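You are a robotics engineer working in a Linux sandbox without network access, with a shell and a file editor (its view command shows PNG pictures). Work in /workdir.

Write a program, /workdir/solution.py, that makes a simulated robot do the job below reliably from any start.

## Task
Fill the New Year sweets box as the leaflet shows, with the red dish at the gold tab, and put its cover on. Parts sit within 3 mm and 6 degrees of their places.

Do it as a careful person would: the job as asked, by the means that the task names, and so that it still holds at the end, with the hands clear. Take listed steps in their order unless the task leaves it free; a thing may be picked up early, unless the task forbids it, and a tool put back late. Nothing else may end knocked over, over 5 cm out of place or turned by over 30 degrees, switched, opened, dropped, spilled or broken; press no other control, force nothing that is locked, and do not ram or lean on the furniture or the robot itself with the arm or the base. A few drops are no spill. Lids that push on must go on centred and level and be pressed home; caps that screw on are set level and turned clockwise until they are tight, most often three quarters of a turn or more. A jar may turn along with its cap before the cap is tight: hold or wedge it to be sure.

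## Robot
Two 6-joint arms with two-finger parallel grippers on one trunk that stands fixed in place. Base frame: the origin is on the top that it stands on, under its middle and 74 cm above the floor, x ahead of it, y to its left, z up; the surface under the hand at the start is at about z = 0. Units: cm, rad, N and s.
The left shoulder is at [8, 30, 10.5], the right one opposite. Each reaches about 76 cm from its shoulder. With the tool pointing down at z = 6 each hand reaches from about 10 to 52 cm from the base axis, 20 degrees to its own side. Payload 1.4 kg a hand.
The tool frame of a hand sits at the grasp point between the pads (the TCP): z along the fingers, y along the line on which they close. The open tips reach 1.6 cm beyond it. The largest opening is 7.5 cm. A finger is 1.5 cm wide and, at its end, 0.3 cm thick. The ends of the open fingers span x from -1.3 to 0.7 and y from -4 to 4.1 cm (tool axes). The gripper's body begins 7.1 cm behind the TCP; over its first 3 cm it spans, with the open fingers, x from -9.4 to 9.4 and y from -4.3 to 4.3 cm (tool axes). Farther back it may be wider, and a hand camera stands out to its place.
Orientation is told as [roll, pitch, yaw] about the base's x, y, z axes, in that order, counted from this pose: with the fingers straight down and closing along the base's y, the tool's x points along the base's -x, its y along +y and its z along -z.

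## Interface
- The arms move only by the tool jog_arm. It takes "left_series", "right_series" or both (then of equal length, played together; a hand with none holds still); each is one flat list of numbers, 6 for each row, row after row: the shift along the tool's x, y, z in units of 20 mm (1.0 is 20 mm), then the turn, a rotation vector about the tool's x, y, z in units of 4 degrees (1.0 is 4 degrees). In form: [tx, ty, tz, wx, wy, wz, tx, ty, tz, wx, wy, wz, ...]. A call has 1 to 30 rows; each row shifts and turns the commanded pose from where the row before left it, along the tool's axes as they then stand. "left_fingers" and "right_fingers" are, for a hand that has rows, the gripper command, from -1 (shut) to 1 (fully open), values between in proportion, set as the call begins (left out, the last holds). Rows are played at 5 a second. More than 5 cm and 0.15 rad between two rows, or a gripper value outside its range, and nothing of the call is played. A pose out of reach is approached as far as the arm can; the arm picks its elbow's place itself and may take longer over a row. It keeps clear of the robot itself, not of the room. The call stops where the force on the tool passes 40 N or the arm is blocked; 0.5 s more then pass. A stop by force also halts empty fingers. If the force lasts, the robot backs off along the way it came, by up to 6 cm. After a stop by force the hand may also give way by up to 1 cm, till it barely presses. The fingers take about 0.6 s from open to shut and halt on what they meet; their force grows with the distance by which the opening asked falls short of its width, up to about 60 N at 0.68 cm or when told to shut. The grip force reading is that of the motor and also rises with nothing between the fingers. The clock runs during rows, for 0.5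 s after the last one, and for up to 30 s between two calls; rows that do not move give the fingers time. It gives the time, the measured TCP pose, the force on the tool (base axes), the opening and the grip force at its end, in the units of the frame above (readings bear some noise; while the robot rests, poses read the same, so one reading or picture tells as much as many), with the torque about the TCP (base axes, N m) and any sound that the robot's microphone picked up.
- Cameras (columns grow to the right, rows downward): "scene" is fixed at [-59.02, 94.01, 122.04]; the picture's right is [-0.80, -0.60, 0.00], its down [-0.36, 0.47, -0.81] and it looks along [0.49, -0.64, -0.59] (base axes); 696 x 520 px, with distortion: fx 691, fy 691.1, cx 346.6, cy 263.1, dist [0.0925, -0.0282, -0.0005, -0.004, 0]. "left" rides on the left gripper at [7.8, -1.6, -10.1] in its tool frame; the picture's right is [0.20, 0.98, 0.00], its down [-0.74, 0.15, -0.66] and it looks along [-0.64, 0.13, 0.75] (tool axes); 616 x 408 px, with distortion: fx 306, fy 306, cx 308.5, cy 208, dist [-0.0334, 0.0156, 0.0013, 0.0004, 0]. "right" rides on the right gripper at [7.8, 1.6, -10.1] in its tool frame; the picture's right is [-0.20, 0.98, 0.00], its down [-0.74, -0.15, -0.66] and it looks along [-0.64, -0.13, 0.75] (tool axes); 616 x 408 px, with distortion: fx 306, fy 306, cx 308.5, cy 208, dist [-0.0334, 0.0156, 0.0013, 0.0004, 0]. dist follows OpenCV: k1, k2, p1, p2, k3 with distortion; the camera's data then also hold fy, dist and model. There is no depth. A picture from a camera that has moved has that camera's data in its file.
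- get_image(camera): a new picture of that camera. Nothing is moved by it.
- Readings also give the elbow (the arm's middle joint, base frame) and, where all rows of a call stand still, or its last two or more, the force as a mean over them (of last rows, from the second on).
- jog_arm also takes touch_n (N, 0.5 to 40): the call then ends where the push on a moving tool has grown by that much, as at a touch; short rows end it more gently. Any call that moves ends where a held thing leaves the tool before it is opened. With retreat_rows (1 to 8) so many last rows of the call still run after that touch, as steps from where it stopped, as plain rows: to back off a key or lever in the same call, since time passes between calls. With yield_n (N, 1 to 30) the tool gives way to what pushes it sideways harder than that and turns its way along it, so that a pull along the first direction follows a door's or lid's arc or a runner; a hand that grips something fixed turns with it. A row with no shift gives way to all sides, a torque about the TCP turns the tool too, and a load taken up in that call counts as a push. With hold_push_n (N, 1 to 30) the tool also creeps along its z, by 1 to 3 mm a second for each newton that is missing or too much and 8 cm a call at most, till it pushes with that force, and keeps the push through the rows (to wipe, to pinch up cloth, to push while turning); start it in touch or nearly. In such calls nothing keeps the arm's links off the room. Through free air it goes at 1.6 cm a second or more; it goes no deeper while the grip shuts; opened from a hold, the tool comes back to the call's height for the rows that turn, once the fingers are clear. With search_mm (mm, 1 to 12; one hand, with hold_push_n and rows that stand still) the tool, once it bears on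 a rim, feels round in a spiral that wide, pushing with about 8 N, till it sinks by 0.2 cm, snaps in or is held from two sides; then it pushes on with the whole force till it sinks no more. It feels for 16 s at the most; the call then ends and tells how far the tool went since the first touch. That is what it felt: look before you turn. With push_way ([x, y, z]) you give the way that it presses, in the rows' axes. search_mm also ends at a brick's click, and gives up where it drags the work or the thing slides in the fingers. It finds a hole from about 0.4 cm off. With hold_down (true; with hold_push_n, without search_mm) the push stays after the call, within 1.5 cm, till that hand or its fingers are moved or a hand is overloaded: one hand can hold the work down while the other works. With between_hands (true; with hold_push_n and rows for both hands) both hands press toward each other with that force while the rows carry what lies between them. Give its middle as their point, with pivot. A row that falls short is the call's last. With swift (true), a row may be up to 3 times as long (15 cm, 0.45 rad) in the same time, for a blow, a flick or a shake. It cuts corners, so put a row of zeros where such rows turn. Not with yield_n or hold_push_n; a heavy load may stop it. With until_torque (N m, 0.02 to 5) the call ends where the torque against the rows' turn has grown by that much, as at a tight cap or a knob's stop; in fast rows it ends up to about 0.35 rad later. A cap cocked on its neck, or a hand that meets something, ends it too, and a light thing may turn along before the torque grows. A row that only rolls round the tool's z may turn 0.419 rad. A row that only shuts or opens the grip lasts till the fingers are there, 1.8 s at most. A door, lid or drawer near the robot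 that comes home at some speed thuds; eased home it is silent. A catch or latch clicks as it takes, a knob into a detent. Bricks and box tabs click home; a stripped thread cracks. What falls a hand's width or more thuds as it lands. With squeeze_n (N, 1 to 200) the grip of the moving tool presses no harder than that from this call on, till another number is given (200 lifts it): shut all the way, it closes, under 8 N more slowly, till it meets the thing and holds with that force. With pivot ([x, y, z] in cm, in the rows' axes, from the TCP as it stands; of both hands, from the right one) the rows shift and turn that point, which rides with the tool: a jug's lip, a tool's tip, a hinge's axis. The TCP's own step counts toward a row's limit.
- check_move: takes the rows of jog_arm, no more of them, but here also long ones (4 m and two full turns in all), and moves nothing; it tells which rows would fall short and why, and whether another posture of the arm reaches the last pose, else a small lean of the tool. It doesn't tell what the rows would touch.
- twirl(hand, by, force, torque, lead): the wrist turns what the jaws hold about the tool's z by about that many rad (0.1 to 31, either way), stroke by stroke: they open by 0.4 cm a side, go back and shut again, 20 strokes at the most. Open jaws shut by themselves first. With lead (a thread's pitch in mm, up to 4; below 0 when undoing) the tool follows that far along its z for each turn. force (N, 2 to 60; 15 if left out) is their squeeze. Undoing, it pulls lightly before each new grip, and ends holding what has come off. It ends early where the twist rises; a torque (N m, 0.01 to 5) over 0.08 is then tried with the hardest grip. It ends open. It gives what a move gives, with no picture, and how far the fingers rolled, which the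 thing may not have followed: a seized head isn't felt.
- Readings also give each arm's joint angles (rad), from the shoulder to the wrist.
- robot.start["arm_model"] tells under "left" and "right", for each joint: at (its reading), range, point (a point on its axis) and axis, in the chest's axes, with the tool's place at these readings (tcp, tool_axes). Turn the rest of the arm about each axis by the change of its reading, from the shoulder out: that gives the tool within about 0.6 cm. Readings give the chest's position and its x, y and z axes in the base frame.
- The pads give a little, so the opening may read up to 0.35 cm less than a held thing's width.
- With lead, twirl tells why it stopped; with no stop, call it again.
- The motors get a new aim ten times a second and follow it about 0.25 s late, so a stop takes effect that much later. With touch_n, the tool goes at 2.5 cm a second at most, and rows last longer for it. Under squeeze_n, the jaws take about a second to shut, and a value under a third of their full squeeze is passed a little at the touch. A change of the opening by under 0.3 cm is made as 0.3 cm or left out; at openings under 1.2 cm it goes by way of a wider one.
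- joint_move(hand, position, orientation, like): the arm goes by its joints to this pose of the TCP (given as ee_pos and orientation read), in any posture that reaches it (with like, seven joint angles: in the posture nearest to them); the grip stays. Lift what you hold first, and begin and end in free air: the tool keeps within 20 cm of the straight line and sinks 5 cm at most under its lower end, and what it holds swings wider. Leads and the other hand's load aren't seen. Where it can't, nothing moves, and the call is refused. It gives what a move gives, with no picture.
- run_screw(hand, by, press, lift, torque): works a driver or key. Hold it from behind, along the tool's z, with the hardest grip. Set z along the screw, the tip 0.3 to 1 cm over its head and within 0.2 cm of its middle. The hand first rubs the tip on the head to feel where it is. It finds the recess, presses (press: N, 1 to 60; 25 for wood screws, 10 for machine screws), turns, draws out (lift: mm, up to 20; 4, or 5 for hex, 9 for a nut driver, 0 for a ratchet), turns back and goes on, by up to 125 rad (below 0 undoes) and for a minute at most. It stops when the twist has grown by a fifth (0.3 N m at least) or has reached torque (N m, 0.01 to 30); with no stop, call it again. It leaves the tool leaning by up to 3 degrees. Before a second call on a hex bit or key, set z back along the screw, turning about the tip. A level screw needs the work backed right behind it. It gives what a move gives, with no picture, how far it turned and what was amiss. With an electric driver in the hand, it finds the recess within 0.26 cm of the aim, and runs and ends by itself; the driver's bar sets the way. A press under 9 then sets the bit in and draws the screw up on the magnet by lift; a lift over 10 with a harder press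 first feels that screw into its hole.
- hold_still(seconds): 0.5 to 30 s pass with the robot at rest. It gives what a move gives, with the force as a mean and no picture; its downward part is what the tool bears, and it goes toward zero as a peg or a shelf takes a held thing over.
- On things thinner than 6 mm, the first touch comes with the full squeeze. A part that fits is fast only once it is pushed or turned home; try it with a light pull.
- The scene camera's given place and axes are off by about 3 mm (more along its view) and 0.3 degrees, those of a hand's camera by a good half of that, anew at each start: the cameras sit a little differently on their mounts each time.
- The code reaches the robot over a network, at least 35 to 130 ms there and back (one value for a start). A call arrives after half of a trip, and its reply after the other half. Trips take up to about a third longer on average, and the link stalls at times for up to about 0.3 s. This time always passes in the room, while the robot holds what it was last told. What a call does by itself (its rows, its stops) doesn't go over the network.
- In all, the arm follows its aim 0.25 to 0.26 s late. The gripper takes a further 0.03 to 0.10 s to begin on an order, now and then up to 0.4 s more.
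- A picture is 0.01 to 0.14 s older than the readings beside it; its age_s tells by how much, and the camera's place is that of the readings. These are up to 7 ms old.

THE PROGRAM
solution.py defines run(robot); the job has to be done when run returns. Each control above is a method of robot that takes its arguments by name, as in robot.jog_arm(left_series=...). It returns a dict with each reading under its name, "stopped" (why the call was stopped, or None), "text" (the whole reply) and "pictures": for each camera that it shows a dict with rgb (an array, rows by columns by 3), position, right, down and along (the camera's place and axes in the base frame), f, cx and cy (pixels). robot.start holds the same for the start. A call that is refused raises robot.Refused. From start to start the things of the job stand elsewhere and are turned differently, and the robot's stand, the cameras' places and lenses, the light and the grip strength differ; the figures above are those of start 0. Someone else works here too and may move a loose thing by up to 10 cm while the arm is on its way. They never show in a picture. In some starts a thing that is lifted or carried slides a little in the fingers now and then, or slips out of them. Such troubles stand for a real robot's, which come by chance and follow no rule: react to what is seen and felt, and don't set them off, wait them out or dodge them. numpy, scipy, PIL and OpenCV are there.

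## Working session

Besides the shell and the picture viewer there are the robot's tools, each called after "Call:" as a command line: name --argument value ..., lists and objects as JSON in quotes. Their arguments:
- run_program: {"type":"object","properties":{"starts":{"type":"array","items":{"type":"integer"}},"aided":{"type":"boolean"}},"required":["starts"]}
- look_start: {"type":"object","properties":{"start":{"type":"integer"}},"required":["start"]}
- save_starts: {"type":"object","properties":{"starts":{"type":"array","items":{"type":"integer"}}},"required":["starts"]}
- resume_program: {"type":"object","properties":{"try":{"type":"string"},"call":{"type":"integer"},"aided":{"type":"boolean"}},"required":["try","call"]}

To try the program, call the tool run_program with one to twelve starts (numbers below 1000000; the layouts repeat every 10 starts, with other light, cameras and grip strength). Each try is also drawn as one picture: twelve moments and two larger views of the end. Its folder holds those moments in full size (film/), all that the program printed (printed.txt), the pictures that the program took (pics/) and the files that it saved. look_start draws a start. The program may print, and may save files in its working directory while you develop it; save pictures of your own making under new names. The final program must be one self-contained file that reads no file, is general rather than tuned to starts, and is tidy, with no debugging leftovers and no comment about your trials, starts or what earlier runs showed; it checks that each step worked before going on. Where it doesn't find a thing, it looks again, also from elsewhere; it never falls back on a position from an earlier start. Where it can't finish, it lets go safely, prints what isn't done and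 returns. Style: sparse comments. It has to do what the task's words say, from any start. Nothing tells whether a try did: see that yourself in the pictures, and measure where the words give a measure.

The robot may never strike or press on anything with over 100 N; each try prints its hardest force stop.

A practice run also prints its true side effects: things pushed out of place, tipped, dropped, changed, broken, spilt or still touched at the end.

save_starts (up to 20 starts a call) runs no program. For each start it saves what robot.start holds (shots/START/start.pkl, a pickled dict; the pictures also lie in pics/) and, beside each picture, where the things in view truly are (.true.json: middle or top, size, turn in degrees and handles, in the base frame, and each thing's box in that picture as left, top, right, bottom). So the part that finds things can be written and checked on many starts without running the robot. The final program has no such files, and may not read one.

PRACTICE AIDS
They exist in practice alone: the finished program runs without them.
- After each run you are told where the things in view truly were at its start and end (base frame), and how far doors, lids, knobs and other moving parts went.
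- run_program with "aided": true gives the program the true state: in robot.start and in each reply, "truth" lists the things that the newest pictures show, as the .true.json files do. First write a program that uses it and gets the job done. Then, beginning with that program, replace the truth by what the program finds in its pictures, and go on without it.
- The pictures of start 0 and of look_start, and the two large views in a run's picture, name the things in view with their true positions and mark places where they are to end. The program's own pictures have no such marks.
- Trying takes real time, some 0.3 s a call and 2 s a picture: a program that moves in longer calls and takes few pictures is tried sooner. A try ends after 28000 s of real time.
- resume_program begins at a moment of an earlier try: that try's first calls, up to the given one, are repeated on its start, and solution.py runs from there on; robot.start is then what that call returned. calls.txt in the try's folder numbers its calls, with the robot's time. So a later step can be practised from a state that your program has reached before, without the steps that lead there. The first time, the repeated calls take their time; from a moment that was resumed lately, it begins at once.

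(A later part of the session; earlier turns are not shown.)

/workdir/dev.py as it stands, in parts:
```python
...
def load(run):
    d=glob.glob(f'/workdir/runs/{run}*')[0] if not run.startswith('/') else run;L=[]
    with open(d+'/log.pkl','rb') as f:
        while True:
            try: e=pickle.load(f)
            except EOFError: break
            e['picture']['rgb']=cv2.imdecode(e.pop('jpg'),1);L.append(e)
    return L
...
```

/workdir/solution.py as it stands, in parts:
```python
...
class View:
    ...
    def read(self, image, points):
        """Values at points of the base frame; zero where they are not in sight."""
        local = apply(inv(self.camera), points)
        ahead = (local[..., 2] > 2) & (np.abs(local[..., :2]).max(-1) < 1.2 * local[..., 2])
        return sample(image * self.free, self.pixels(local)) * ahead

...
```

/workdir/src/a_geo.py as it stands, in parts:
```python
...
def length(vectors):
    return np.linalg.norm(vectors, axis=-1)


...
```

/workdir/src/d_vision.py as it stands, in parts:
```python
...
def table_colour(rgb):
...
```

View /workdir/runs/043_start907887/film.png

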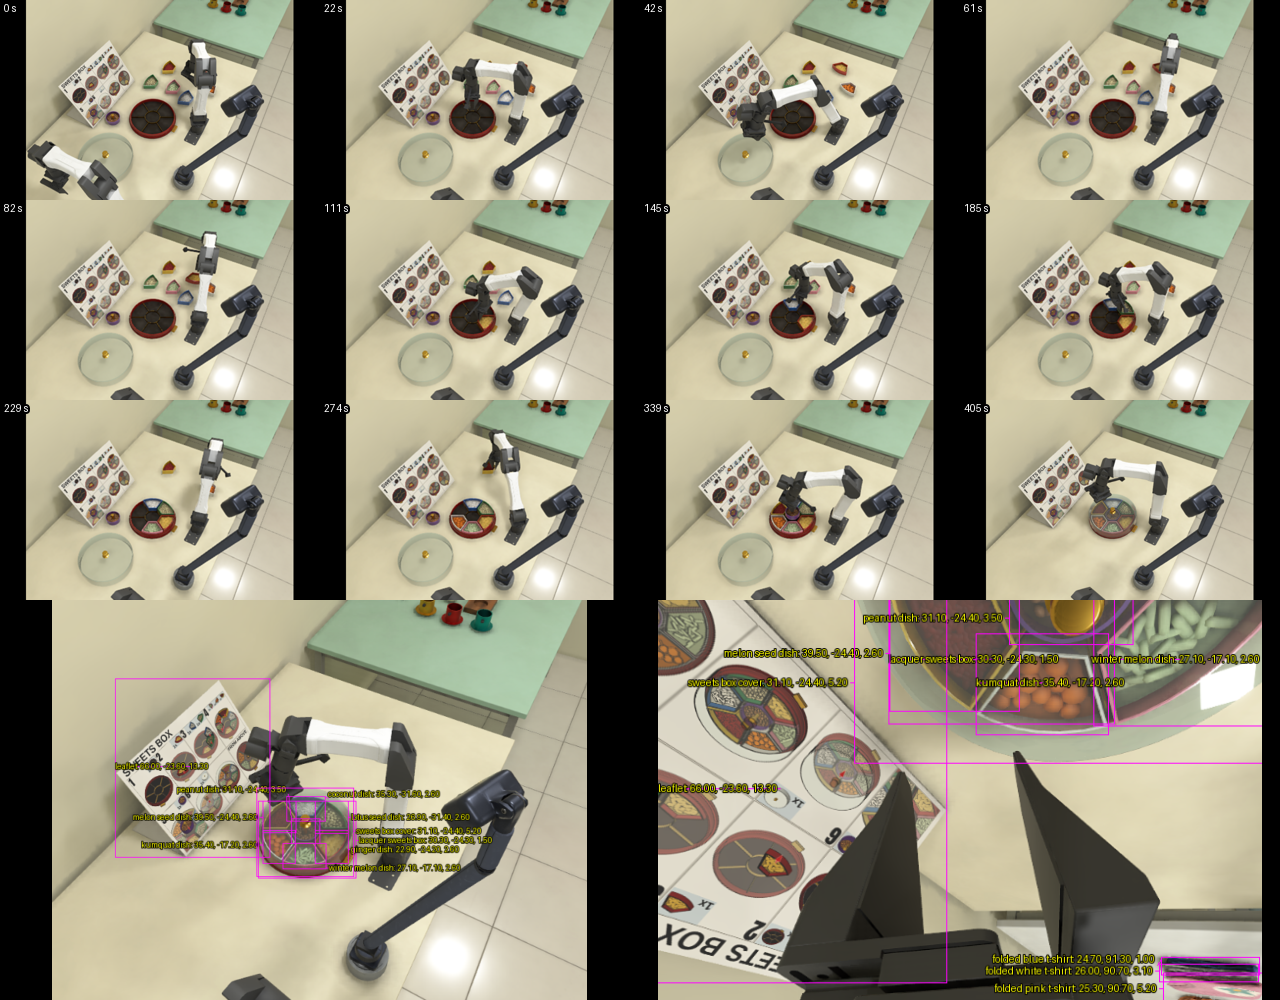

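Call:
run_program --starts '[951370,957481,962592,968603,973714,979825,984936,989047,993158,997269,456781,567896]'

```text
start 951370: the program ran to its end; ended at 66 s after 36 calls; force stops 0; side effects: none; picture: runs/044_start951370/film.png
truly, at the start (base frame, cm): lacquer sweets box middle [29.0, -21.0, 1.5], turned -87.0 degrees; ginger dish middle [29.8, -64.0, 1.6], turned -102.0 degrees; lotus seed dish middle [47.0, -45.7, 1.6], turned 178.0 degrees; coconut dish middle [17.7, -42.3, 1.6], turned -175.0 degrees; melon seed dish middle [46.6, -62.1, 1.6], turned 4.0 degrees; kumquat dish middle [4.6, -59.8, 1.6], turned -125.0 degrees; winter melon dish middle [33.2, -43.4, 1.6], turned -106.0 degrees; peanut dish middle [50.0, -9.0, 2.5], turned -89.0 degrees; sweets box cover middle [28.5, 11.9, 4.2], turned -177.0 degrees
truly, at the end (base frame, cm): lacquer sweets box middle [29.0, -21.0, 1.5], turned -87.0 degrees; ginger dish middle [29.8, -64.0, 1.6], turned -102.0 degrees; lotus seed dish middle [47.0, -45.7, 1.6], turned 178.0 degrees; coconut dish middle [17.7, -42.3, 1.6], turned -175.0 degrees; melon seed dish middle [46.6, -62.1, 1.6], turned 4.0 degrees; kumquat dish middle [4.6, -59.8, 1.6], turned -125.0 degrees; winter melon dish middle [33.2, -43.4, 1.6], turned -106.0 degrees; peanut dish middle [50.0, -9.0, 2.5], turned -89.0 degrees; sweets box cover middle [28.5, 11.9, 4.2], turned -177.0 degrees; leaflet middle [65.2, -28.0, 13.3], turned -90.0 degrees
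Stopped: the gold tab is not to be found. Not in place: red, blue, green, pink, white, yellow, purple, cover.

start 957481: the program ran to its end; ended at 499 s after 380 calls; force stops 0; side effects: none; picture: runs/044_start957481/film.png
truly, at the start (base frame, cm): lacquer sweets box middle [26.9, -24.2, 1.5], turned -92.0 degrees; ginger dish middle [30.6, -61.7, 1.6], turned -86.0 degrees; lotus seed dish middle [45.1, -50.0, 1.6], turned -109.0 degrees; coconut dish middle [20.7, -46.0, 1.6], turned -95.0 degrees; melon seed dish middle [48.2, -69.8, 1.6], turned 66.0 degrees; kumquat dish middle [14.1, -59.9, 1.6], turned 5.0 degrees; winter melon dish middle [31.1, -45.8, 1.6], turned -91.0 degrees; peanut dish middle [48.8, -4.1, 2.5], turned -74.0 degrees; sweets box cover middle [42.0, 17.3, 4.2], turned -6.0 degrees
truly, at the end (base frame, cm): lacquer sweets box middle [26.9, -24.2, 1.5], turned -92.0 degrees; ginger dish middle [19.5, -24.1, 2.6], turned 88.0 degrees; lotus seed dish middle [23.5, -31.2, 2.6], turned 149.0 degrees; coconut dish middle [31.7, -31.6, 2.6], turned -151.0 degrees; melon seed dish middle [36.1, -24.5, 2.6], turned -91.0 degrees; kumquat dish middle [32.2, -17.2, 2.6], turned -31.0 degrees; winter melon dish middle [23.8, -17.0, 2.6], turned 29.0 degrees; peanut dish middle [27.8, -24.3, 3.5], turned -83.0 degrees; sweets box cover middle [27.8, -24.3, 5.2], turned -37.0 degrees; leaflet middle [65.9, -26.4, 13.3], turned -92.0 degrees; folded pink t-shirt middle [25.3, 90.7, 5.2], turned -90.0 degrees; folded white t-shirt middle [26.0, 90.7, 3.1], turned -89.0 degrees; folded blue t-shirt middle [24.7, 91.3, 1.0], turned -91.0 degrees

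start 962592: the program ran to its end; ended at 485 s after 387 calls; force stops 0; side effects: none; picture: runs/044_start962592/film.png
truly, at the start (base frame, cm): lacquer sweets box middle [26.2, -24.2, 1.5], turned -90.0 degrees; ginger dish middle [28.9, -62.8, 1.6], turned 76.0 degrees; lotus seed dish middle [51.2, -55.6, 1.6], turned -16.0 degrees; coconut dish middle [7.1, -50.7, 1.6], turned -115.0 degrees; melon seed dish middle [55.6, -70.9, 1.6], turned -70.0 degrees; kumquat dish middle [7.1, -65.7, 1.6], turned -98.0 degrees; winter melon dish middle [35.3, -45.7, 1.6], turned -80.0 degrees; peanut dish middle [48.9, -14.8, 2.5], turned -88.0 degrees; sweets box cover middle [35.3, 10.8, 4.2], turned 175.0 degrees
truly, at the end (base frame, cm): lacquer sweets box middle [26.2, -24.2, 1.5], turned -90.0 degrees; ginger dish middle [18.9, -24.2, 2.6], turned 91.0 degrees; lotus seed dish middle [23.0, -31.4, 2.6], turned 151.0 degrees; coconut dish middle [31.3, -31.4, 2.6], turned -150.0 degrees; melon seed dish middle [35.3, -24.2, 2.6], turned -90.0 degrees; kumquat dish middle [31.2, -17.0, 2.6], turned -30.0 degrees; winter melon dish middle [23.0, -17.1, 2.6], turned 30.0 degrees; peanut dish middle [27.1, -24.3, 3.5], turned -93.0 degrees; sweets box cover middle [27.1, -24.2, 5.2], turned 140.0 degrees; leaflet middle [65.9, -25.0, 13.3], turned -90.0 degrees; folded pink t-shirt middle [25.3, 90.7, 5.2], turned -90.0 degrees; folded white t-shirt middle [26.0, 90.7, 3.1], turned -89.0 degrees; folded blue t-shirt middle [24.7, 91.3, 1.0], turned -91.0 degrees
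Trying the yellow part again: it has slipped out of the fingers.

start 968603: the program ran to its end; ended at 452 s after 331 calls; force stops 0; side effects: none; picture: runs/044_start968603/film.png
truly, at the start (base frame, cm): lacquer sweets box middle [29.1, -21.5, 1.5], turned -88.0 degrees; ginger dish middle [31.1, -72.0, 1.6], turned 84.0 degrees; lotus seed dish middle [45.9, -47.5, 1.6], turned -104.0 degrees; coconut dish middle [10.6, -46.8, 1.6], turned 34.0 degrees; melon seed dish middle [60.5, -60.1, 1.6], turned 11.0 degrees; kumquat dish middle [8.1, -65.8, 1.6], turned 144.0 degrees; winter melon dish middle [31.4, -52.1, 1.6], turned -83.0 degrees; peanut dish middle [49.9, -10.9, 2.5], turned -87.0 degrees; sweets box cover middle [36.0, 12.7, 4.2], turned 72.0 degrees; leaflet middle [65.7, -26.6, 13.3], turned -90.0 degrees
truly, at the end (base frame, cm): lacquer sweets box middle [29.1, -21.5, 1.5], turned -88.0 degrees; ginger dish middle [21.8, -21.6, 2.6], turned 92.0 degrees; lotus seed dish middle [26.1, -28.8, 2.6], turned 152.0 degrees; coconut dish middle [34.4, -28.5, 2.6], turned -148.0 degrees; melon seed dish middle [38.2, -21.2, 2.6], turned -88.0 degrees; kumquat dish middle [34.0, -14.2, 2.6], turned -29.0 degrees; winter melon dish middle [25.7, -14.6, 2.6], turned 32.0 degrees; peanut dish middle [30.0, -21.5, 3.5], turned -97.0 degrees; sweets box cover middle [30.0, -21.6, 5.2], turned 40.0 degrees; leaflet middle [65.7, -26.6, 13.3], turned -90.0 degrees; folded pink t-shirt middle [25.3, 90.7, 5.2], turned -90.0 degrees; folded white t-shirt middle [26.0, 90.7, 3.1], turned -89.0 degrees; folded blue t-shirt middle [24.7, 91.3, 1.0], turned -91.0 degrees

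start 973714: the program ran to its end; ended at 441 s after 351 calls; force stops 0; side effects: none; picture: runs/044_start973714/film.png
truly, at the start (base frame, cm): lacquer sweets box middle [29.7, -23.9, 1.5], turned -178.0 degrees; ginger dish middle [30.3, -64.0, 1.6], turned -89.0 degrees; lotus seed dish middle [46.0, -49.6, 1.6], turned -109.0 degrees; coconut dish middle [17.8, -52.4, 1.6], turned 11.0 degrees; melon seed dish middle [50.6, -64.3, 1.6], turned -156.0 degrees; kumquat dish middle [14.7, -64.8, 1.6], turned -152.0 degrees; winter melon dish middle [34.5, -50.7, 1.6], turned -88.0 degrees; peanut dish middle [50.3, -14.0, 2.5], turned -86.0 degrees; sweets box cover middle [39.3, 10.4, 4.2], turned -71.0 degrees
truly, at the end (base frame, cm): lacquer sweets box middle [29.7, -23.9, 1.5], turned -178.0 degrees; ginger dish middle [29.4, -16.6, 2.6], turned 2.0 degrees; lotus seed dish middle [22.4, -20.9, 2.6], turned 62.0 degrees; coconut dish middle [22.7, -29.2, 2.6], turned 122.0 degrees; melon seed dish middle [30.0, -33.0, 2.6], turned -178.0 degrees; kumquat dish middle [37.0, -28.8, 2.6], turned -118.0 degrees; winter melon dish middle [36.8, -20.4, 2.6], turned -58.0 degrees; peanut dish middle [29.7, -24.8, 3.5], turned -94.0 degrees; sweets box cover middle [29.8, -24.9, 5.2], turned -108.0 degrees; leaflet middle [66.2, -28.8, 13.3], turned -90.0 degrees; folded pink t-shirt middle [25.3, 90.7, 5.2], turned -90.0 degrees; folded white t-shirt middle [26.0, 90.7, 3.1], turned -89.0 degrees; folded blue t-shirt middle [24.7, 91.3, 1.0], turned -91.0 degrees
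Trying the pink part again: it has slid in the fingers.

start 979825: the program ran to its end; ended at 451 s after 356 calls; force stops 0; side effects: none; picture: runs/044_start979825/film.png
truly, at the start (base frame, cm): lacquer sweets box middle [29.1, -25.0, 1.5], turned -86.0 degrees; ginger dish middle [29.8, -63.4, 1.6], turned -84.0 degrees; lotus seed dish middle [42.2, -48.6, 1.6], turned -86.0 degrees; coconut dish middle [20.0, -47.0, 1.6], turned -87.0 degrees; melon seed dish middle [47.3, -72.9, 1.6], turned 23.0 degrees; kumquat dish middle [15.4, -62.9, 1.6], turned -131.0 degrees; winter melon dish middle [30.2, -47.2, 1.6], turned -92.0 degrees; peanut dish middle [50.0, -18.0, 2.5], turned -92.0 degrees; sweets box cover middle [36.3, 12.1, 4.2], turned -67.0 degrees
truly, at the end (base frame, cm): lacquer sweets box middle [29.1, -25.0, 1.5], turned -86.0 degrees; ginger dish middle [21.7, -25.5, 2.6], turned 94.0 degrees; lotus seed dish middle [26.3, -32.4, 2.6], turned 154.0 degrees; coconut dish middle [34.6, -32.0, 2.6], turned -146.0 degrees; melon seed dish middle [38.3, -24.6, 2.6], turned -86.0 degrees; kumquat dish middle [33.7, -17.5, 2.6], turned -26.0 degrees; winter melon dish middle [25.4, -18.2, 2.6], turned 34.0 degrees; peanut dish middle [29.9, -25.0, 3.5], turned -91.0 degrees; sweets box cover middle [30.0, -25.1, 5.2], turned -111.0 degrees; leaflet middle [65.7, -27.8, 13.3], turned -90.0 degrees; folded pink t-shirt middle [25.3, 90.7, 5.2], turned -90.0 degrees; folded white t-shirt middle [26.0, 90.7, 3.1], turned -89.0 degrees; folded blue t-shirt middle [24.7, 91.3, 1.0], turned -91.0 degrees
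Trying the purple part again: it has slipped out of the fingers.

start 984936: the program ran to its end; ended at 423 s after 338 calls; force stops 0; side effects: none; picture: runs/044_start984936/film.png
truly, at the start (base frame, cm): lacquer sweets box middle [27.9, -20.6, 1.5], turned -84.0 degrees; ginger dish middle [26.9, -67.1, 1.6], turned 134.0 degrees; lotus seed dish middle [44.9, -49.2, 1.6], turned 70.0 degrees; coconut dish middle [10.6, -47.2, 1.6], turned 38.0 degrees; melon seed dish middle [57.7, -63.8, 1.6], turned -33.0 degrees; kumquat dish middle [6.2, -61.8, 1.6], turned -177.0 degrees; winter melon dish middle [31.8, -52.0, 1.6], turned -89.0 degrees; peanut dish middle [49.5, -12.2, 2.5], turned -82.0 degrees; sweets box cover middle [38.4, 16.2, 4.2], turned 102.0 degrees
truly, at the end (base frame, cm): lacquer sweets box middle [27.8, -20.6, 1.5], turned -84.0 degrees; ginger dish middle [20.4, -21.3, 2.6], turned 96.0 degrees; lotus seed dish middle [25.3, -28.0, 2.6], turned 156.0 degrees; coconut dish middle [33.7, -27.2, 2.6], turned -143.0 degrees; melon seed dish middle [36.9, -19.6, 2.6], turned -84.0 degrees; kumquat dish middle [32.1, -13.0, 2.6], turned -24.0 degrees; winter melon dish middle [23.8, -13.9, 2.6], turned 36.0 degrees; peanut dish middle [28.7, -20.5, 3.5], turned -86.0 degrees; sweets box cover middle [28.8, -20.4, 5.2], turned 73.0 degrees; leaflet middle [65.9, -23.3, 13.3], turned -91.0 degrees; folded pink t-shirt middle [25.3, 90.7, 5.2], turned -90.0 degrees; folded white t-shirt middle [26.0, 90.7, 3.1], turned -89.0 degrees; folded blue t-shirt middle [24.7, 91.3, 1.0], turned -91.0 degrees

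start 989047: the program ran to its end; ended at 439 s after 355 calls; force stops 0; side effects: none; picture: runs/044_start989047/film.png
truly, at the start (base frame, cm): lacquer sweets box middle [30.3, -24.3, 1.5], turned -91.0 degrees; ginger dish middle [22.9, -74.8, 1.6], turned -14.0 degrees; lotus seed dish middle [45.2, -47.2, 1.6], turned -91.0 degrees; coconut dish middle [20.3, -46.0, 1.6], turned -99.0 degrees; melon seed dish middle [41.5, -64.5, 1.6], turned -88.0 degrees; kumquat dish middle [11.4, -60.4, 1.6], turned -19.0 degrees; winter melon dish middle [31.0, -50.1, 1.6], turned -91.0 degrees; peanut dish middle [50.3, -12.8, 2.5], turned -93.0 degrees; sweets box cover middle [38.3, 9.4, 4.2], turned -82.0 degrees
truly, at the end (base frame, cm): lacquer sweets box middle [30.3, -24.3, 1.5], turned -91.0 degrees; ginger dish middle [22.9, -24.3, 2.6], turned 89.0 degrees; lotus seed dish middle [27.0, -31.4, 2.6], turned 149.0 degrees; coconut dish middle [35.2, -31.6, 2.6], turned -151.0 degrees; melon seed dish middle [39.5, -24.5, 2.6], turned -91.0 degrees; kumquat dish middle [35.4, -17.2, 2.6], turned -31.0 degrees; winter melon dish middle [27.2, -17.2, 2.6], turned 29.0 degrees; peanut dish middle [31.3, -24.3, 3.5], turned -105.0 degrees; sweets box cover middle [31.1, -24.3, 5.2], turned -127.0 degrees; leaflet middle [66.0, -23.6, 13.3], turned -90.0 degrees; folded pink t-shirt middle [25.3, 90.7, 5.2], turned -90.0 degrees; folded white t-shirt middle [26.0, 90.7, 3.1], turned -89.0 degrees; folded blue t-shirt middle [24.7, 91.3, 1.0], turned -91.0 degrees

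start 993158: the program ran to its end; ended at 464 s after 382 calls; force stops 0; side effects: none; picture: runs/044_start993158/film.png
truly, at the start (base frame, cm): lacquer sweets box middle [26.1, -22.7, 1.5], turned 179.0 degrees; ginger dish middle [28.9, -63.1, 1.6], turned -75.0 degrees; lotus seed dish middle [48.7, -45.9, 1.6], turned 72.0 degrees; coconut dish middle [15.6, -48.3, 1.6], turned -98.0 degrees; melon seed dish middle [44.2, -65.6, 1.6], turned 77.0 degrees; kumquat dish middle [11.2, -67.9, 1.6], turned 42.0 degrees; winter melon dish middle [30.7, -45.6, 1.6], turned -68.0 degrees; peanut dish middle [49.5, -14.1, 2.5], turned -92.0 degrees; sweets box cover middle [41.9, 15.9, 4.2], turned -117.0 degrees; leaflet middle [65.7, -26.3, 13.3], turned -90.0 degrees
truly, at the end (base frame, cm): lacquer sweets box middle [26.1, -22.7, 1.5], turned 179.0 degrees; ginger dish middle [26.2, -15.5, 2.6], turned -1.0 degrees; lotus seed dish middle [18.9, -19.5, 2.6], turned 59.0 degrees; coconut dish middle [18.9, -27.6, 2.6], turned 119.0 degrees; melon seed dish middle [25.9, -31.9, 2.6], turned 180.0 degrees; kumquat dish middle [33.1, -28.0, 2.6], turned -121.0 degrees; winter melon dish middle [33.2, -19.6, 2.6], turned -61.0 degrees; peanut dish middle [26.1, -23.7, 3.5], turned -93.0 degrees; sweets box cover middle [26.1, -23.6, 5.2], turned -144.0 degrees; leaflet middle [65.7, -26.3, 13.3], turned -90.0 degrees; folded pink t-shirt middle [25.3, 90.7, 5.2], turned -90.0 degrees; folded white t-shirt middle [26.0, 90.7, 3.1], turned -89.0 degrees; folded blue t-shirt middle [24.7, 91.3, 1.0], turned -91.0 degrees

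start 997269: the program ran to its end; ended at 513 s after 416 calls; force stops 0; side effects: none; picture: runs/044_start997269/film.png
truly, at the start (base frame, cm): lacquer sweets box middle [27.5, -21.4, 1.5], turned -89.0 degrees; ginger dish middle [30.6, -63.4, 1.6], turned -85.0 degrees; lotus seed dish middle [46.8, -45.7, 1.6], turned 81.0 degrees; coconut dish middle [17.7, -43.2, 1.6], turned 30.0 degrees; melon seed dish middle [44.5, -60.6, 1.6], turned -176.0 degrees; kumquat dish middle [12.8, -64.8, 1.6], turned -23.0 degrees; winter melon dish middle [33.4, -46.3, 1.6], turned -89.0 degrees; peanut dish middle [49.1, -15.3, 2.5], turned -83.0 degrees; sweets box cover middle [36.7, 12.7, 4.2], turned -175.0 degrees
truly, at the end (base frame, cm): lacquer sweets box middle [27.5, -21.4, 1.5], turned -89.0 degrees; ginger dish middle [20.1, -21.7, 2.6], turned 91.0 degrees; lotus seed dish middle [24.5, -28.6, 2.6], turned 151.0 degrees; coconut dish middle [32.7, -28.5, 2.6], turned -149.0 degrees; melon seed dish middle [36.6, -21.3, 2.6], turned -88.0 degrees; kumquat dish middle [32.4, -14.3, 2.6], turned -29.0 degrees; winter melon dish middle [24.1, -14.4, 2.6], turned 31.0 degrees; peanut dish middle [28.4, -21.5, 3.5], turned -83.0 degrees; sweets box cover middle [28.5, -21.5, 5.2], turned 153.0 degrees; leaflet middle [66.0, -19.7, 13.3], turned -90.0 degrees; folded pink t-shirt middle [25.3, 90.7, 5.2], turned -90.0 degrees; folded white t-shirt middle [26.0, 90.7, 3.1], turned -89.0 degrees; folded blue t-shirt middle [24.7, 91.3, 1.0], turned -91.0 degrees
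Trying the blue part again: it has slipped out of the fingers.
Trying the cover part again: it has slipped out of the fingers.

start 456781: the program ran to its end; ended at 473 s after 372 calls; force stops 0; side effects: none; picture: runs/044_start456781/film.png
truly, at the start (base frame, cm): lacquer sweets box middle [26.9, -24.2, 1.5], turned -92.0 degrees; ginger dish middle [30.6, -61.7, 1.6], turned -86.0 degrees; lotus seed dish middle [45.1, -50.0, 1.6], turned -109.0 degrees; coconut dish middle [20.7, -46.0, 1.6], turned -95.0 degrees; melon seed dish middle [48.2, -69.8, 1.6], turned 66.0 degrees; kumquat dish middle [14.1, -59.9, 1.6], turned 5.0 degrees; winter melon dish middle [31.1, -45.8, 1.6], turned -91.0 degrees; peanut dish middle [48.8, -4.1, 2.5], turned -74.0 degrees; sweets box cover middle [42.0, 17.3, 4.2], turned -6.0 degrees
truly, at the end (base frame, cm): lacquer sweets box middle [26.9, -24.2, 1.5], turned -92.0 degrees; ginger dish middle [19.6, -24.1, 2.6], turned 88.0 degrees; lotus seed dish middle [23.6, -31.4, 2.6], turned 149.0 degrees; coconut dish middle [31.8, -31.6, 2.6], turned -151.0 degrees; melon seed dish middle [36.0, -24.5, 2.6], turned -91.0 degrees; kumquat dish middle [32.2, -17.3, 2.6], turned -32.0 degrees; winter melon dish middle [24.0, -17.0, 2.6], turned 28.0 degrees; peanut dish middle [27.9, -24.4, 3.5], turned -87.0 degrees; sweets box cover middle [27.8, -24.4, 5.2], turned -35.0 degrees; leaflet middle [65.9, -26.4, 13.3], turned -92.0 degrees; folded pink t-shirt middle [25.3, 90.7, 5.2], turned -90.0 degrees; folded white t-shirt middle [26.0, 90.7, 3.1], turned -89.0 degrees; folded blue t-shirt middle [24.7, 91.3, 1.0], turned -91.0 degrees

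start 567896: the program ran to its end; ended at 540 s after 412 calls; force stops 0; side effects: none; picture: runs/044_start567896/film.png
truly, at the start (base frame, cm): lacquer sweets box middle [27.9, -20.6, 1.5], turned -84.0 degrees; ginger dish middle [26.9, -67.1, 1.6], turned 134.0 degrees; lotus seed dish middle [44.9, -49.2, 1.6], turned 70.0 degrees; coconut dish middle [10.6, -47.2, 1.6], turned 38.0 degrees; melon seed dish middle [57.7, -63.8, 1.6], turned -33.0 degrees; kumquat dish middle [6.2, -61.8, 1.6], turned -177.0 degrees; winter melon dish middle [31.8, -52.0, 1.6], turned -89.0 degrees; peanut dish middle [49.5, -12.2, 2.5], turned -82.0 degrees; sweets box cover middle [38.4, 16.2, 4.2], turned 102.0 degrees
truly, at the end (base frame, cm): lacquer sweets box middle [27.8, -20.6, 1.5], turned -84.0 degrees; ginger dish middle [20.5, -21.4, 2.6], turned 97.0 degrees; lotus seed dish middle [25.4, -28.1, 2.6], turned 156.0 degrees; coconut dish middle [33.6, -27.1, 2.6], turned -143.0 degrees; melon seed dish middle [36.8, -19.6, 2.6], turned -84.0 degrees; kumquat dish middle [32.0, -13.0, 2.6], turned -23.0 degrees; winter melon dish middle [23.8, -13.9, 2.6], turned 37.0 degrees; peanut dish middle [28.7, -20.6, 3.5], turned -86.0 degrees; sweets box cover middle [28.7, -20.5, 5.2], turned 68.0 degrees; leaflet middle [65.9, -23.3, 13.3], turned -91.0 degrees; folded pink t-shirt middle [25.3, 90.7, 5.2], turned -90.0 degrees; folded white t-shirt middle [26.0, 90.7, 3.1], turned -89.0 degrees; folded blue t-shirt middle [24.7, 91.3, 1.0], turned -91.0 degrees
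```

```bash
cd /workdir && md5sum solution.py && grep -n '#' solution.py | cut -c1-150; python3 - <<'EOF'
import ast,re
s=open('/workdir/solution.py').read(); t=ast.parse(s)
names=[n.name for n in ast.walk(t) if isinstance(n,(ast.FunctionDef,ast.ClassDef))]
names+=[x.id for n in t.body if isinstance(n,ast.Assign) for x in ast.walk(n.targets[0]) if isinstance(x,ast.Name)]
print('unused:',[n for n in names if len(re.findall(r'\b'+n+r'\b',s))<2])
print('prints:',[l.strip() for l in s.splitlines() if 'print(' in l])
EOF
```

```text
a6cccae3c4f91a25667c586d3e00363e  solution.py
24:# ---------------------------------------------------------------- geometry
100:# ---------------------------------------------------------------- the arm
159:# Sections of a finger in tool axes: z, back x, front x, thickness at the back and at the front.
305:# ---------------------------------------------------------------- the things of the job
307:SECTORS = ('red', 'green', 'blue', 'yellow', 'white', 'pink')  # anticlockwise from the tab, as on the leaflet
313:# An edge counts where the face 'shown' is turned to the eye and the face 'hidden' away; 'into' points into its colour.
445:# ---------------------------------------------------------------- pictures
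447:# Hue, half width and least saturation, in a picture balanced so that the table is grey.
686:# ---------------------------------------------------------------- what stands where
1078:# ---------------------------------------------------------------- the job
1088:SAG = 2.  # how far a carried thing may hang below its path
1158:    # ---- moving about
1228:    # ---- looking
1302:    # ---- planning
1380:    # ---- handling
unused: ['run']
prints: ['print(f\'Trying the {name or "cover"} part again: {trouble}.\')', 'print(f\'Stopped: {trouble}. Not in place: {", ".join(missing) or "none"}.\')']
```

```bash
cd /workdir && ls runs/044_start951370/pics | tr '\n' ' '; cat mont.py; python3 - <<'EOF'
import glob,cv2,numpy as np
fs=sorted(glob.glob('/workdir/runs/044_start951370/pics/*right.png'))
ims=[cv2.resize(cv2.imread(f)[::-1,::-1],None,fx=.75,fy=.75,interpolation=cv2.INTER_AREA) for f in fs][:12]
while len(ims)%3: ims.append(ims[0]*0)
cv2.imwrite('/tmp/a.png',np.vstack([np.hstack(ims[i:i+3]) for i in range(0,len(ims),3)]))
EOF
cat src/d_vision.py | sed -n 1,110p
```

```text
000_left.json 000_left.png 000_right.json 000_right.png 000_scene.json 000_scene.png 004_scene.json 004_scene.png 008_right.json 008_right.png 011_right.json 011_right.png 015_right.json 015_right.png 018_right.json 018_right.png 022_right.json 022_right.png 026_right.json 026_right.png 031_right.json 031_right.png 035_right.json 035_right.png 039_right.json 039_right.png 043_right.json 043_right.png import sys,cv2,numpy as np
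def mont(files,out,cols=3,scale=1.0,flip=False,label=True):
    ims=[]
    for f in files:
        im=cv2.imread(f) if isinstance(f,str) else f
        if flip: im=np.ascontiguousarray(im[::-1,::-1])
        if scale!=1: im=cv2.resize(im,None,fx=scale,fy=scale,interpolation=cv2.INTER_CUBIC if scale>1 else cv2.INTER_AREA)
        if label and isinstance(f,str): cv2.putText(im,f.split('/')[-1][:-4],(4,14),0,0.5,(255,0,255),1)
        ims.append(im)
    h=max(i.shape[0] for i in ims);w=max(i.shape[1] for i in ims)
    rows=(len(ims)+cols-1)//cols
    M=np.zeros((rows*h,cols*w,3),np.uint8)
    for k,i in enumerate(ims):
        M[k//cols*h:k//cols*h+i.shape[0],k%cols*w:k%cols*w+i.shape[1]]=i
    cv2.imwrite(out,M)
if __name__=='__main__':
    mont(sys.argv[5:],sys.argv[1],int(sys.argv[2]),float(sys.argv[3]),bool(int(sys.argv[4])))
# ---------------------------------------------------------------- pictures

# Hue, half width and least saturation, in a picture balanced so that the table is grey.
HUES = {'red': (4, 15, .3), 'green': (135, 32, .16), 'blue': (222, 20, .24), 'yellow': (43, 11, .38),
        'pink': (-22, 20, .14), 'purple': (272, 24, .2), 'box': (0, 16, .35), 'gold': (40, 13, .38),
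        'orange': (23, 9, .5), 'mint': (105, 35, .06), 'nut': (22, 12, .3), 'cream': (42, 18, .08)}
CONTENTS = {'red': 'yellow', 'green': 'cream', 'blue': 'white', 'yellow': 'red', 'white': 'orange',
            'pink': 'mint', 'purple': 'nut', 'box': 'dark'}


def table_colour(rgb):
    values = rgb[::3, ::3].reshape(-1, 3) + 1.
    warm, cool = np.log(values[:, 0] / values[:, 1]), np.log(values[:, 2] / values[:, 1])
    table = (values[:, 1] > 90) & (values.max(1) < 250) & (warm > -.07) & (warm < .2) & (cool > -.35) & (cool < -.04)
    if table.mean() < .03:
        return np.array([190., 182, 153])
    return np.percentile(values[table, 1], 65) * np.exp([np.median(warm[table]), 0, np.median(cool[table])])


def sample(image, pixels):
    flat = pixels.reshape(len(pixels), -1, 2).astype(np.float32)
    values = cv2.remap(image, flat[..., 0], flat[..., 1], cv2.INTER_LINEAR, borderMode=cv2.BORDER_REPLICATE)
    return values.reshape(pixels.shape[:-1] + image.shape[2:])


def camera_pose(picture):
    u, _, vt = np.linalg.svd(np.array([picture['right'], picture['down'], picture['along']]).T)
    return pose(picture['position'], u @ vt)


class View:
    def __init__(self, picture, camera):
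        self.picture, self.camera, self.maps = picture, camera, {}
        balanced = picture['rgb'] / table_colour(picture['rgb'])
        self.image = cv2.GaussianBlur(balanced.astype(np.float32), (0, 0), .6)
        unclipped = self.image * (1 + .1 * ramp(picture['rgb'].astype(np.float32), 244, 254))
        self.hsv = cv2.cvtColor(unclipped, cv2.COLOR_RGB2HSV)
        self.glare = (ramp(picture['rgb'].min(2), 200, 235) * ramp(self.image.min(2), 1.1, 1.25)).astype(np.float32)
        self.free = np.zeros(self.image.shape[:2], np.float32)
        self.free[3:-3, 3:-3] = 1

    def unveil(self):
        """Takes the glass cover's haze and tint out of the colours."""
        darkest = cv2.erode(cv2.blur(self.image.min(2), (3, 3)), np.ones((41, 41), np.uint8))
        haze = cv2.blur(np.minimum(darkest, .22), (20, 20))
        clear = np.maximum(self.image * np.float32([1.04, 1, .97]) - haze[..., None], 1e-3)
        self.hsv = cv2.cvtColor(clear, cv2.COLOR_RGB2HSV) * np.float32([1, 1.3, 1])

    def pixels(self, points):
        """Projects points given in the camera's frame."""
        p = self.picture
        k1, k2, p1, p2, k3 = p['dist']
        a, b = np.moveaxis(points[..., :2] / np.maximum(points[..., 2:], 1e-3), -1, 0)
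        r2 = np.minimum(a * a + b * b, 3.)
        radial = 1 + r2 * (k1 + r2 * (k2 + r2 * k3))
        return np.stack([p['f'] * (a * radial + 2 * p1 * a * b + p2 * (r2 + 2 * a * a)) + p['cx'],
                         p['fy'] * (b * radial + p1 * (r2 + 2 * b * b) + 2 * p2 * a * b) + p['cy']], -1)

    def blank(self, points, margin=0):
        """Takes the outline of a convex body, given in the camera's frame, out of the picture."""
        hull = cv2.convexHull(np.round(self.pixels(points).clip(-5000, 5000)).astype(np.int32))
        cv2.fillConvexPoly(self.free, hull, 0)
        if margin:
            cv2.polylines(self.free, [hull], True, 0, 2 * margin)

    def read(self, image, points):
        """Values at points of the base frame; zero where they are not in sight."""
        local = apply(inv(self.camera), points)
        ahead = (local[..., 2] > 2) & (np.abs(local[..., :2]).max(-1) < 1.2 * local[..., 2])
        return sample(image * self.free, self.pixels(local)) * ahead

    def map(self, colour):
        if colour not in self.maps:
            hue, saturation, value = np.moveaxis(self.hsv, 2, 0)
            red, green, blue = np.moveaxis(self.image, 2, 0)
            if colour == 'white':
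                share = ramp(saturation, .3, .18) * ramp(value, .45, .7) * (.35 + .65 * ramp(blue - red, -.02, .04))
            elif colour == 'dark':
                share = ramp(value, .6, .4) * ramp(saturation, .45, .3)
            elif colour == 'glass':
                share = cv2.GaussianBlur(np.log((green + .02) / (red + .02)), (0, 0), 1.1).clip(-.25, .25)
            else:
                middle, width, least = HUES[colour]
                share = ramp(np.abs((hue - middle + 180) % 360 - 180), 1.25 * width, .75 * width)
                share = share * ramp(saturation, .7 * least, 1.3 * least) * ramp(value, .08, .18)
            self.maps[colour] = share.astype(np.float32)
        return self.maps[colour]

    def profile(self, colour, pixels):
        """Colours, and their likeness to the given one, averaged over the last axis of pixels."""
        likeness = sample(self.map(colour), pixels).mean(2)
        if colour == 'glass':
            return 10 * likeness[..., None] * np.ones(3), np.ones_like(likeness)
        return sample(self.image, pixels).mean(2), np.maximum(likeness, sample(self.glare, pixels).mean(2))


def in_sight(view, shape, T, own_points, others):
    """Which of the shape's points show; T and the others' poses are in the camera's frame."""
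    points = apply(T, own_points)
    shown = (points[:, 2] > 2) & (np.abs(points[:, :2]).max(1) < 1.2 * points[:, 2])
    shown &= (sample(view.free, view.pixels(points)) > .99) & ~shape.hides(own_points, inv(T)[:3, 3], -.03)
    for other, place in others:
        if other is not shape and shown.any():
            local = inv(place)
            shown[shown] = ~other.hides(apply(local, points[shown]), local[:3, 3], .15)
    return shown


def visible_edges(view, parts, T, others):
    """The edges that show of parts (shape, its edges, its pose on the whole), in the frame of the whole."""
```

View /tmp/a.png

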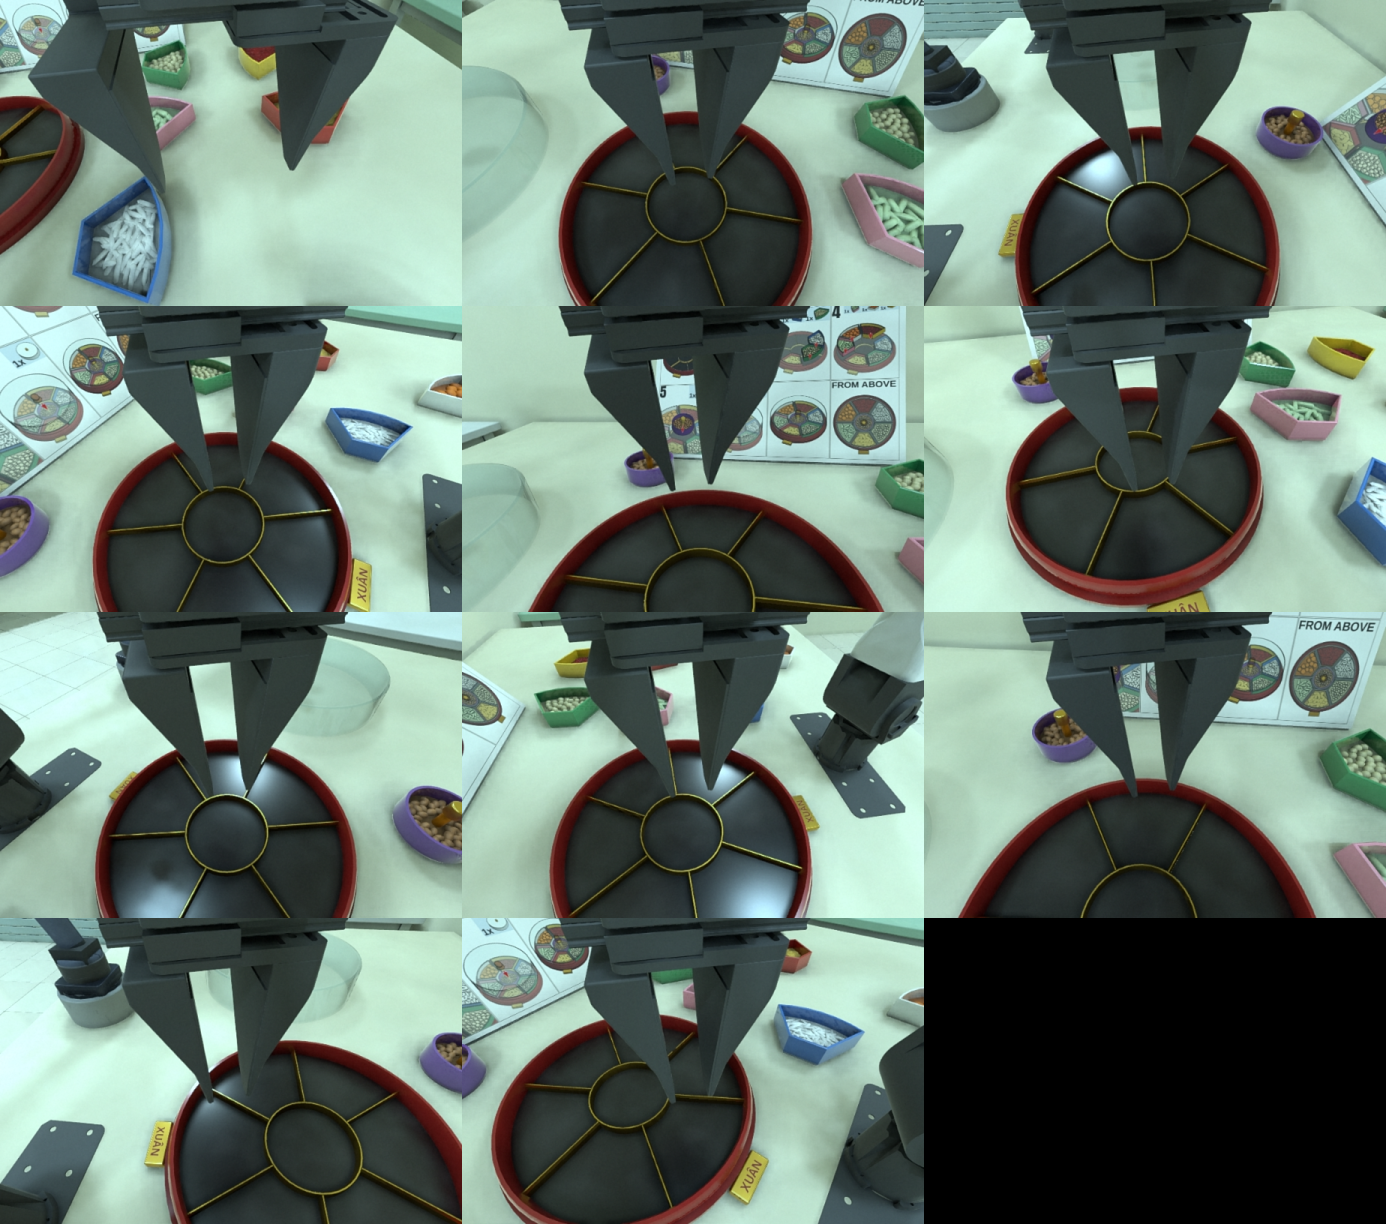

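```bash
cd /workdir && cat > t33.py <<'EOF'
from dev import *
import re
def mode(rgb):
    v=rgb[::3,::3].reshape(-1,3)+1.
    v=v[(v[:,1]>np.percentile(v[:,1],40))&(v.max(1)<250)]
    c=np.log(v[:,[0,2]]/v[:,1:2])
    H=np.histogram2d(*c.T,100,[[-.5,.5],[-.7,.3]])[0]
    H=cv2.GaussianBlur(H,(0,0),1.5); i,k=np.unravel_index(H.argmax(),H.shape)
    m=np.array([-.495+i*.01,-.695+k*.01]); near=length(c-m)<.05
    return np.r_[m,np.percentile(v[near,1],65),near.mean()]
S={}
for d in sorted(glob.glob('runs/*'))+glob.glob('shots/*'):
    s=int(re.findall(r'\d+',d)[-1])
    if s in S or not os.path.exists(d+'/pics/000_right.png') if (os:=__import__('os')) else 0: continue
    S[s]=[]
    for cam in('right','scene'):
        rgb=cv2.imread(f'{d}/pics/000_{cam}.png')[...,::-1]; t=table_colour(rgb)
        S[s].append(np.r_[mode(rgb),np.log(t[[0,2]]/t[1])])
K=np.array(list(S)); A=np.array(list(S.values())); print(len(K))
pickle.dump(S,open('casts.pkl','wb'))
for c,cam in enumerate(('right','scene')):
    print(cam); print(np.percentile(A[:,c,:4],[0,2,10,50,90,98,100],0).T)
    err=length(A[:,c,:2]-A[:,c,4:])
    for i in np.argsort(-err)[:6]: print('  ',K[i],A[i,c],err[i].round(2))
print(S[951370])
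for f in sorted(glob.glob('runs/044_start951370/pics/*right.png')):
    rgb=cv2.imread(f)[...,::-1]; t=table_colour(rgb); print(mode(rgb),np.log(t[[0,2]]/t[1]),t[1])
EOF
python3 t33.py
```

```text
223
right
[[ -0.17  -0.02   0.01   0.05   0.08   0.1    0.11]
 [ -0.26  -0.24  -0.21  -0.17  -0.13  -0.11  -0.1 ]
 [148.   168.44 179.2  201.   219.   227.56 236.  ]
 [  0.63   0.66   0.68   0.77   0.89   0.9    0.9 ]]
   951370 [ -0.17  -0.1  226.     0.9    0.04  -0.17] 0.23
   58 [  0.11  -0.24 209.     0.64   0.11  -0.23] 0.01
   75 [  0.04  -0.18 188.     0.73   0.03  -0.18] 0.01
   33 [  0.04  -0.16 223.     0.65   0.04  -0.16] 0.01
   123457 [  0.08  -0.19 205.     0.64   0.08  -0.19] 0.01
   968603 [  0.07  -0.17 192.     0.68   0.06  -0.17] 0.01
scene
[[ -0.07  -0.05  -0.01   0.04   0.07   0.09   0.21]
 [ -0.27  -0.24  -0.21  -0.17  -0.13  -0.1   -0.08]
 [153.   174.44 184.2  204.   220.   226.56 243.  ]
 [  0.4    0.56   0.61   0.69   0.8    0.85   0.87]]
   138 [  0.21  -0.27 185.     0.69   0.18  -0.19] 0.09
   10 [  0.07  -0.13 223.     0.4    0.07  -0.17] 0.04
   77 [  0.21  -0.25 174.     0.71   0.19  -0.24] 0.02
   48 [  0.01  -0.15 191.     0.61  -0.01  -0.14] 0.02
   110 [  0.04  -0.19 199.     0.61   0.03  -0.18] 0.02
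   90 [  0.06  -0.2  188.     0.6    0.05  -0.19] 0.02
[array([ -0.17,  -0.1 , 226.  ,   0.9 ,   0.04,  -0.17]), array([  0.04,  -0.19, 197.  ,   0.63,   0.03,  -0.19])]
[ -0.17  -0.1  226.     0.9 ] [ 0.04 -0.17] 182.0
[ -0.17  -0.1  217.     0.66] [ 0.04 -0.17] 182.0
[ -0.17  -0.1  226.     0.73] [ 0.04 -0.17] 182.0
[ -0.17  -0.09 223.     0.55] [ 0.04 -0.17] 182.0
[ -0.17  -0.1  214.     0.65] [ 0.04 -0.17] 182.0
[ -0.17  -0.1  231.     0.76] [ 0.04 -0.17] 182.0
[ -0.17  -0.1  226.     0.69] [ 0.04 -0.17] 182.0
[ -0.17  -0.1  232.     0.67] [ 0.04 -0.17] 182.0
[ -0.17  -0.1  211.     0.68] [ 0.04 -0.17] 182.0
[ -0.17  -0.1  236.     0.62] [ 0.04 -0.17] 182.0
[ -0.17  -0.09 223.     0.52] [ 0.04 -0.17] 182.0
```

```bash
cd /workdir && cat > t34.py <<'EOF'
from dev import *
import re,os
exec(open('t33.py').read().split('S={}')[0].split('import re')[1])
def noise(rgb):
    g=rgb[...,1].astype(np.float32); r=g-cv2.GaussianBlur(g,(0,0),1.5)
    gr=cv2.magnitude(cv2.Sobel(g,5,1,0),cv2.Sobel(g,5,0,1)); gb=cv2.GaussianBlur(g,(0,0),2); g2=cv2.magnitude(cv2.Sobel(gb,5,1,0),cv2.Sobel(gb,5,0,1))
    m=g2>np.percentile(g2,99)
    return 1.48*np.median(np.abs(r)), gr[m].mean()/g2[m].mean(), (rgb.max(2)>=254).mean()
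S=pickle.load(open('casts2.pkl','rb')) if os.path.exists('casts2.pkl') else {}
for d in sorted(glob.glob('runs/*'))+glob.glob('shots/*'):
    s=int(re.findall(r'\d+',d)[-1])
    if s in S or not os.path.exists(d+'/pics/000_right.png'): continue
    S[s]=[np.r_[mode(rgb),noise(rgb)] for cam in('right','scene','left') for rgb in [cv2.imread(f'{d}/pics/000_{cam}.png')[...,::-1]]]
pickle.dump(S,open('casts2.pkl','wb'))
K=np.array(list(S)); A=np.array(list(S.values())); print(len(K))
for c,cam in enumerate(('right','scene','left')):
    print(cam)
    for k,lab in enumerate('warm cool bright share noise sharp clipped'.split()):
        o=np.argsort(A[:,c,k]); print('  ',lab,'med',np.median(A[:,c,k]).round(2),'lo',[(int(K[i]),round(float(A[i,c,k]),2)) for i in o[:3]],'hi',[(int(K[i]),round(float(A[i,c,k]),2)) for i in o[-3:]])
EOF
python3 t34.py
```

```text
223
right
   warm med 0.05 lo [(951370, -0.17), (31177, -0.05), (130, -0.04)] hi [(53311, 0.1), (53377, 0.1), (58, 0.11)]
   cool med -0.17 lo [(5183, -0.26), (46, -0.25), (68, -0.24)] hi [(31133, -0.11), (31177, -0.1), (951370, -0.1)]
   bright med 201.0 lo [(9, 148.0), (115, 161.0), (20077, 165.0)] hi [(64, 233.0), (134, 235.0), (81, 236.0)]
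   share med 0.77 lo [(53333, 0.63), (123457, 0.64), (58, 0.64)] hi [(20022, 0.9), (962592, 0.9), (951370, 0.9)]
   noise med 1.59 lo [(54, 0.88), (53366, 0.89), (30, 0.9)] hi [(65, 2.86), (53311, 2.89), (131, 2.89)]
   sharp med 1.9 lo [(132, 1.62), (984936, 1.62), (20000, 1.65)] hi [(103, 2.18), (63, 2.19), (53333, 2.24)]
   clipped med 0.0 lo [(0, 0.0), (5, 0.0), (24, 0.0)] hi [(957481, 0.18), (76, 0.19), (58, 0.24)]
scene
   warm med 0.04 lo [(973714, -0.07), (31100, -0.07), (89, -0.05)] hi [(26, 0.11), (77, 0.21), (138, 0.21)]
   cool med -0.17 lo [(26, -0.27), (138, -0.27), (77, -0.25)] hi [(47, -0.09), (67, -0.08), (31100, -0.08)]
   bright med 204.0 lo [(53322, 153.0), (9, 173.0), (77, 174.0)] hi [(31, 234.0), (42233, 240.0), (234567, 243.0)]
   share med 0.69 lo [(10, 0.4), (40, 0.52), (54, 0.56)] hi [(133, 0.86), (638943, 0.87), (31133, 0.87)]
   noise med 1.71 lo [(56, 0.95), (234567, 0.96), (131, 0.97)] hi [(659385, 2.95), (20000, 2.99), (31100, 3.05)]
   sharp med 2.06 lo [(14, 1.85), (53377, 1.87), (27, 1.87)] hi [(69, 2.22), (87, 2.23), (638943, 2.31)]
   clipped med 0.0 lo [(48, 0.0), (74, 0.0), (64, 0.0)] hi [(234567, 0.27), (10, 0.29), (68, 0.31)]
left
   warm med 0.05 lo [(973714, -0.14), (133, -0.08), (114, -0.08)] hi [(73, 0.14), (92, 0.14), (143, 0.18)]
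   cool med -0.19 lo [(73, -0.29), (5183, -0.28), (143, -0.25)] hi [(973714, -0.09), (49, -0.09), (114, -0.07)]
   bright med 190.0 lo [(76, 131.0), (31122, 133.0), (119, 148.0)] hi [(6194, 228.0), (136, 231.0), (26, 238.0)]
   share med 0.82 lo [(567896, 0.66), (116, 0.68), (16, 0.69)] hi [(720340, 0.89), (44, 0.94), (830110, 0.94)]
   noise med 1.18 lo [(885665, 0.72), (64, 0.72), (42200, 0.73)] hi [(42255, 2.47), (53333, 2.52), (61, 2.57)]
   sharp med 1.86 lo [(3, 1.6), (20000, 1.62), (20011, 1.62)] hi [(26, 2.09), (53322, 2.09), (22, 2.12)]
   clipped med 0.0 lo [(0, 0.0), (2, 0.0), (5, 0.0)] hi [(53377, 0.18), (935247, 0.27), (26, 0.42)]
```

Call:
save_starts --starts '[1000,1001,1002,1003,1004,1005,1006,1007,1008,1009,1010,1011,1012,1013,1014,1015,1016,1017,1018,1019]'

```text
shots/1000: start.pkl, pics/000_scene.true.json, pics/000_right.true.json, pics/000_left.true.json
shots/1001: start.pkl, pics/000_scene.true.json, pics/000_right.true.json, pics/000_left.true.json
shots/1002: start.pkl, pics/000_scene.true.json, pics/000_right.true.json, pics/000_left.true.json
shots/1003: start.pkl, pics/000_scene.true.json, pics/000_right.true.json, pics/000_left.true.json
shots/1004: start.pkl, pics/000_scene.true.json, pics/000_right.true.json, pics/000_left.true.json
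shots/1005: start.pkl, pics/000_scene.true.json, pics/000_right.true.json, pics/000_left.true.json
shots/1006: start.pkl, pics/000_scene.true.json, pics/000_right.true.json, pics/000_left.true.json
shots/1007: start.pkl, pics/000_scene.true.json, pics/000_right.true.json, pics/000_left.true.json
shots/1008: start.pkl, pics/000_scene.true.json, pics/000_right.true.json, pics/000_left.true.json
shots/1009: start.pkl, pics/000_scene.true.json, pics/000_right.true.json, pics/000_left.true.json
shots/1010: start.pkl, pics/000_scene.true.json, pics/000_right.true.json, pics/000_left.true.json
shots/1011: start.pkl, pics/000_scene.true.json, pics/000_right.true.json, pics/000_left.true.json
shots/1012: start.pkl, pics/000_scene.true.json, pics/000_right.true.json, pics/000_left.true.json
shots/1013: start.pkl, pics/000_scene.true.json, pics/000_right.true.json, pics/000_left.true.json
shots/1014: start.pkl, pics/000_scene.true.json, pics/000_right.true.json, pics/000_left.true.json
shots/1015: start.pkl, pics/000_scene.true.json, pics/000_right.true.json, pics/000_left.true.json
shots/1016: start.pkl, pics/000_scene.true.json, pics/000_right.true.json, pics/000_left.true.json
shots/1017: start.pkl, pics/000_scene.true.json, pics/000_right.true.json, pics/000_left.true.json
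shots/1018: start.pkl, pics/000_scene.true.json, pics/000_right.true.json, pics/000_left.true.json
shots/1019: start.pkl, pics/000_scene.true.json, pics/000_right.true.json, pics/000_left.true.json
```

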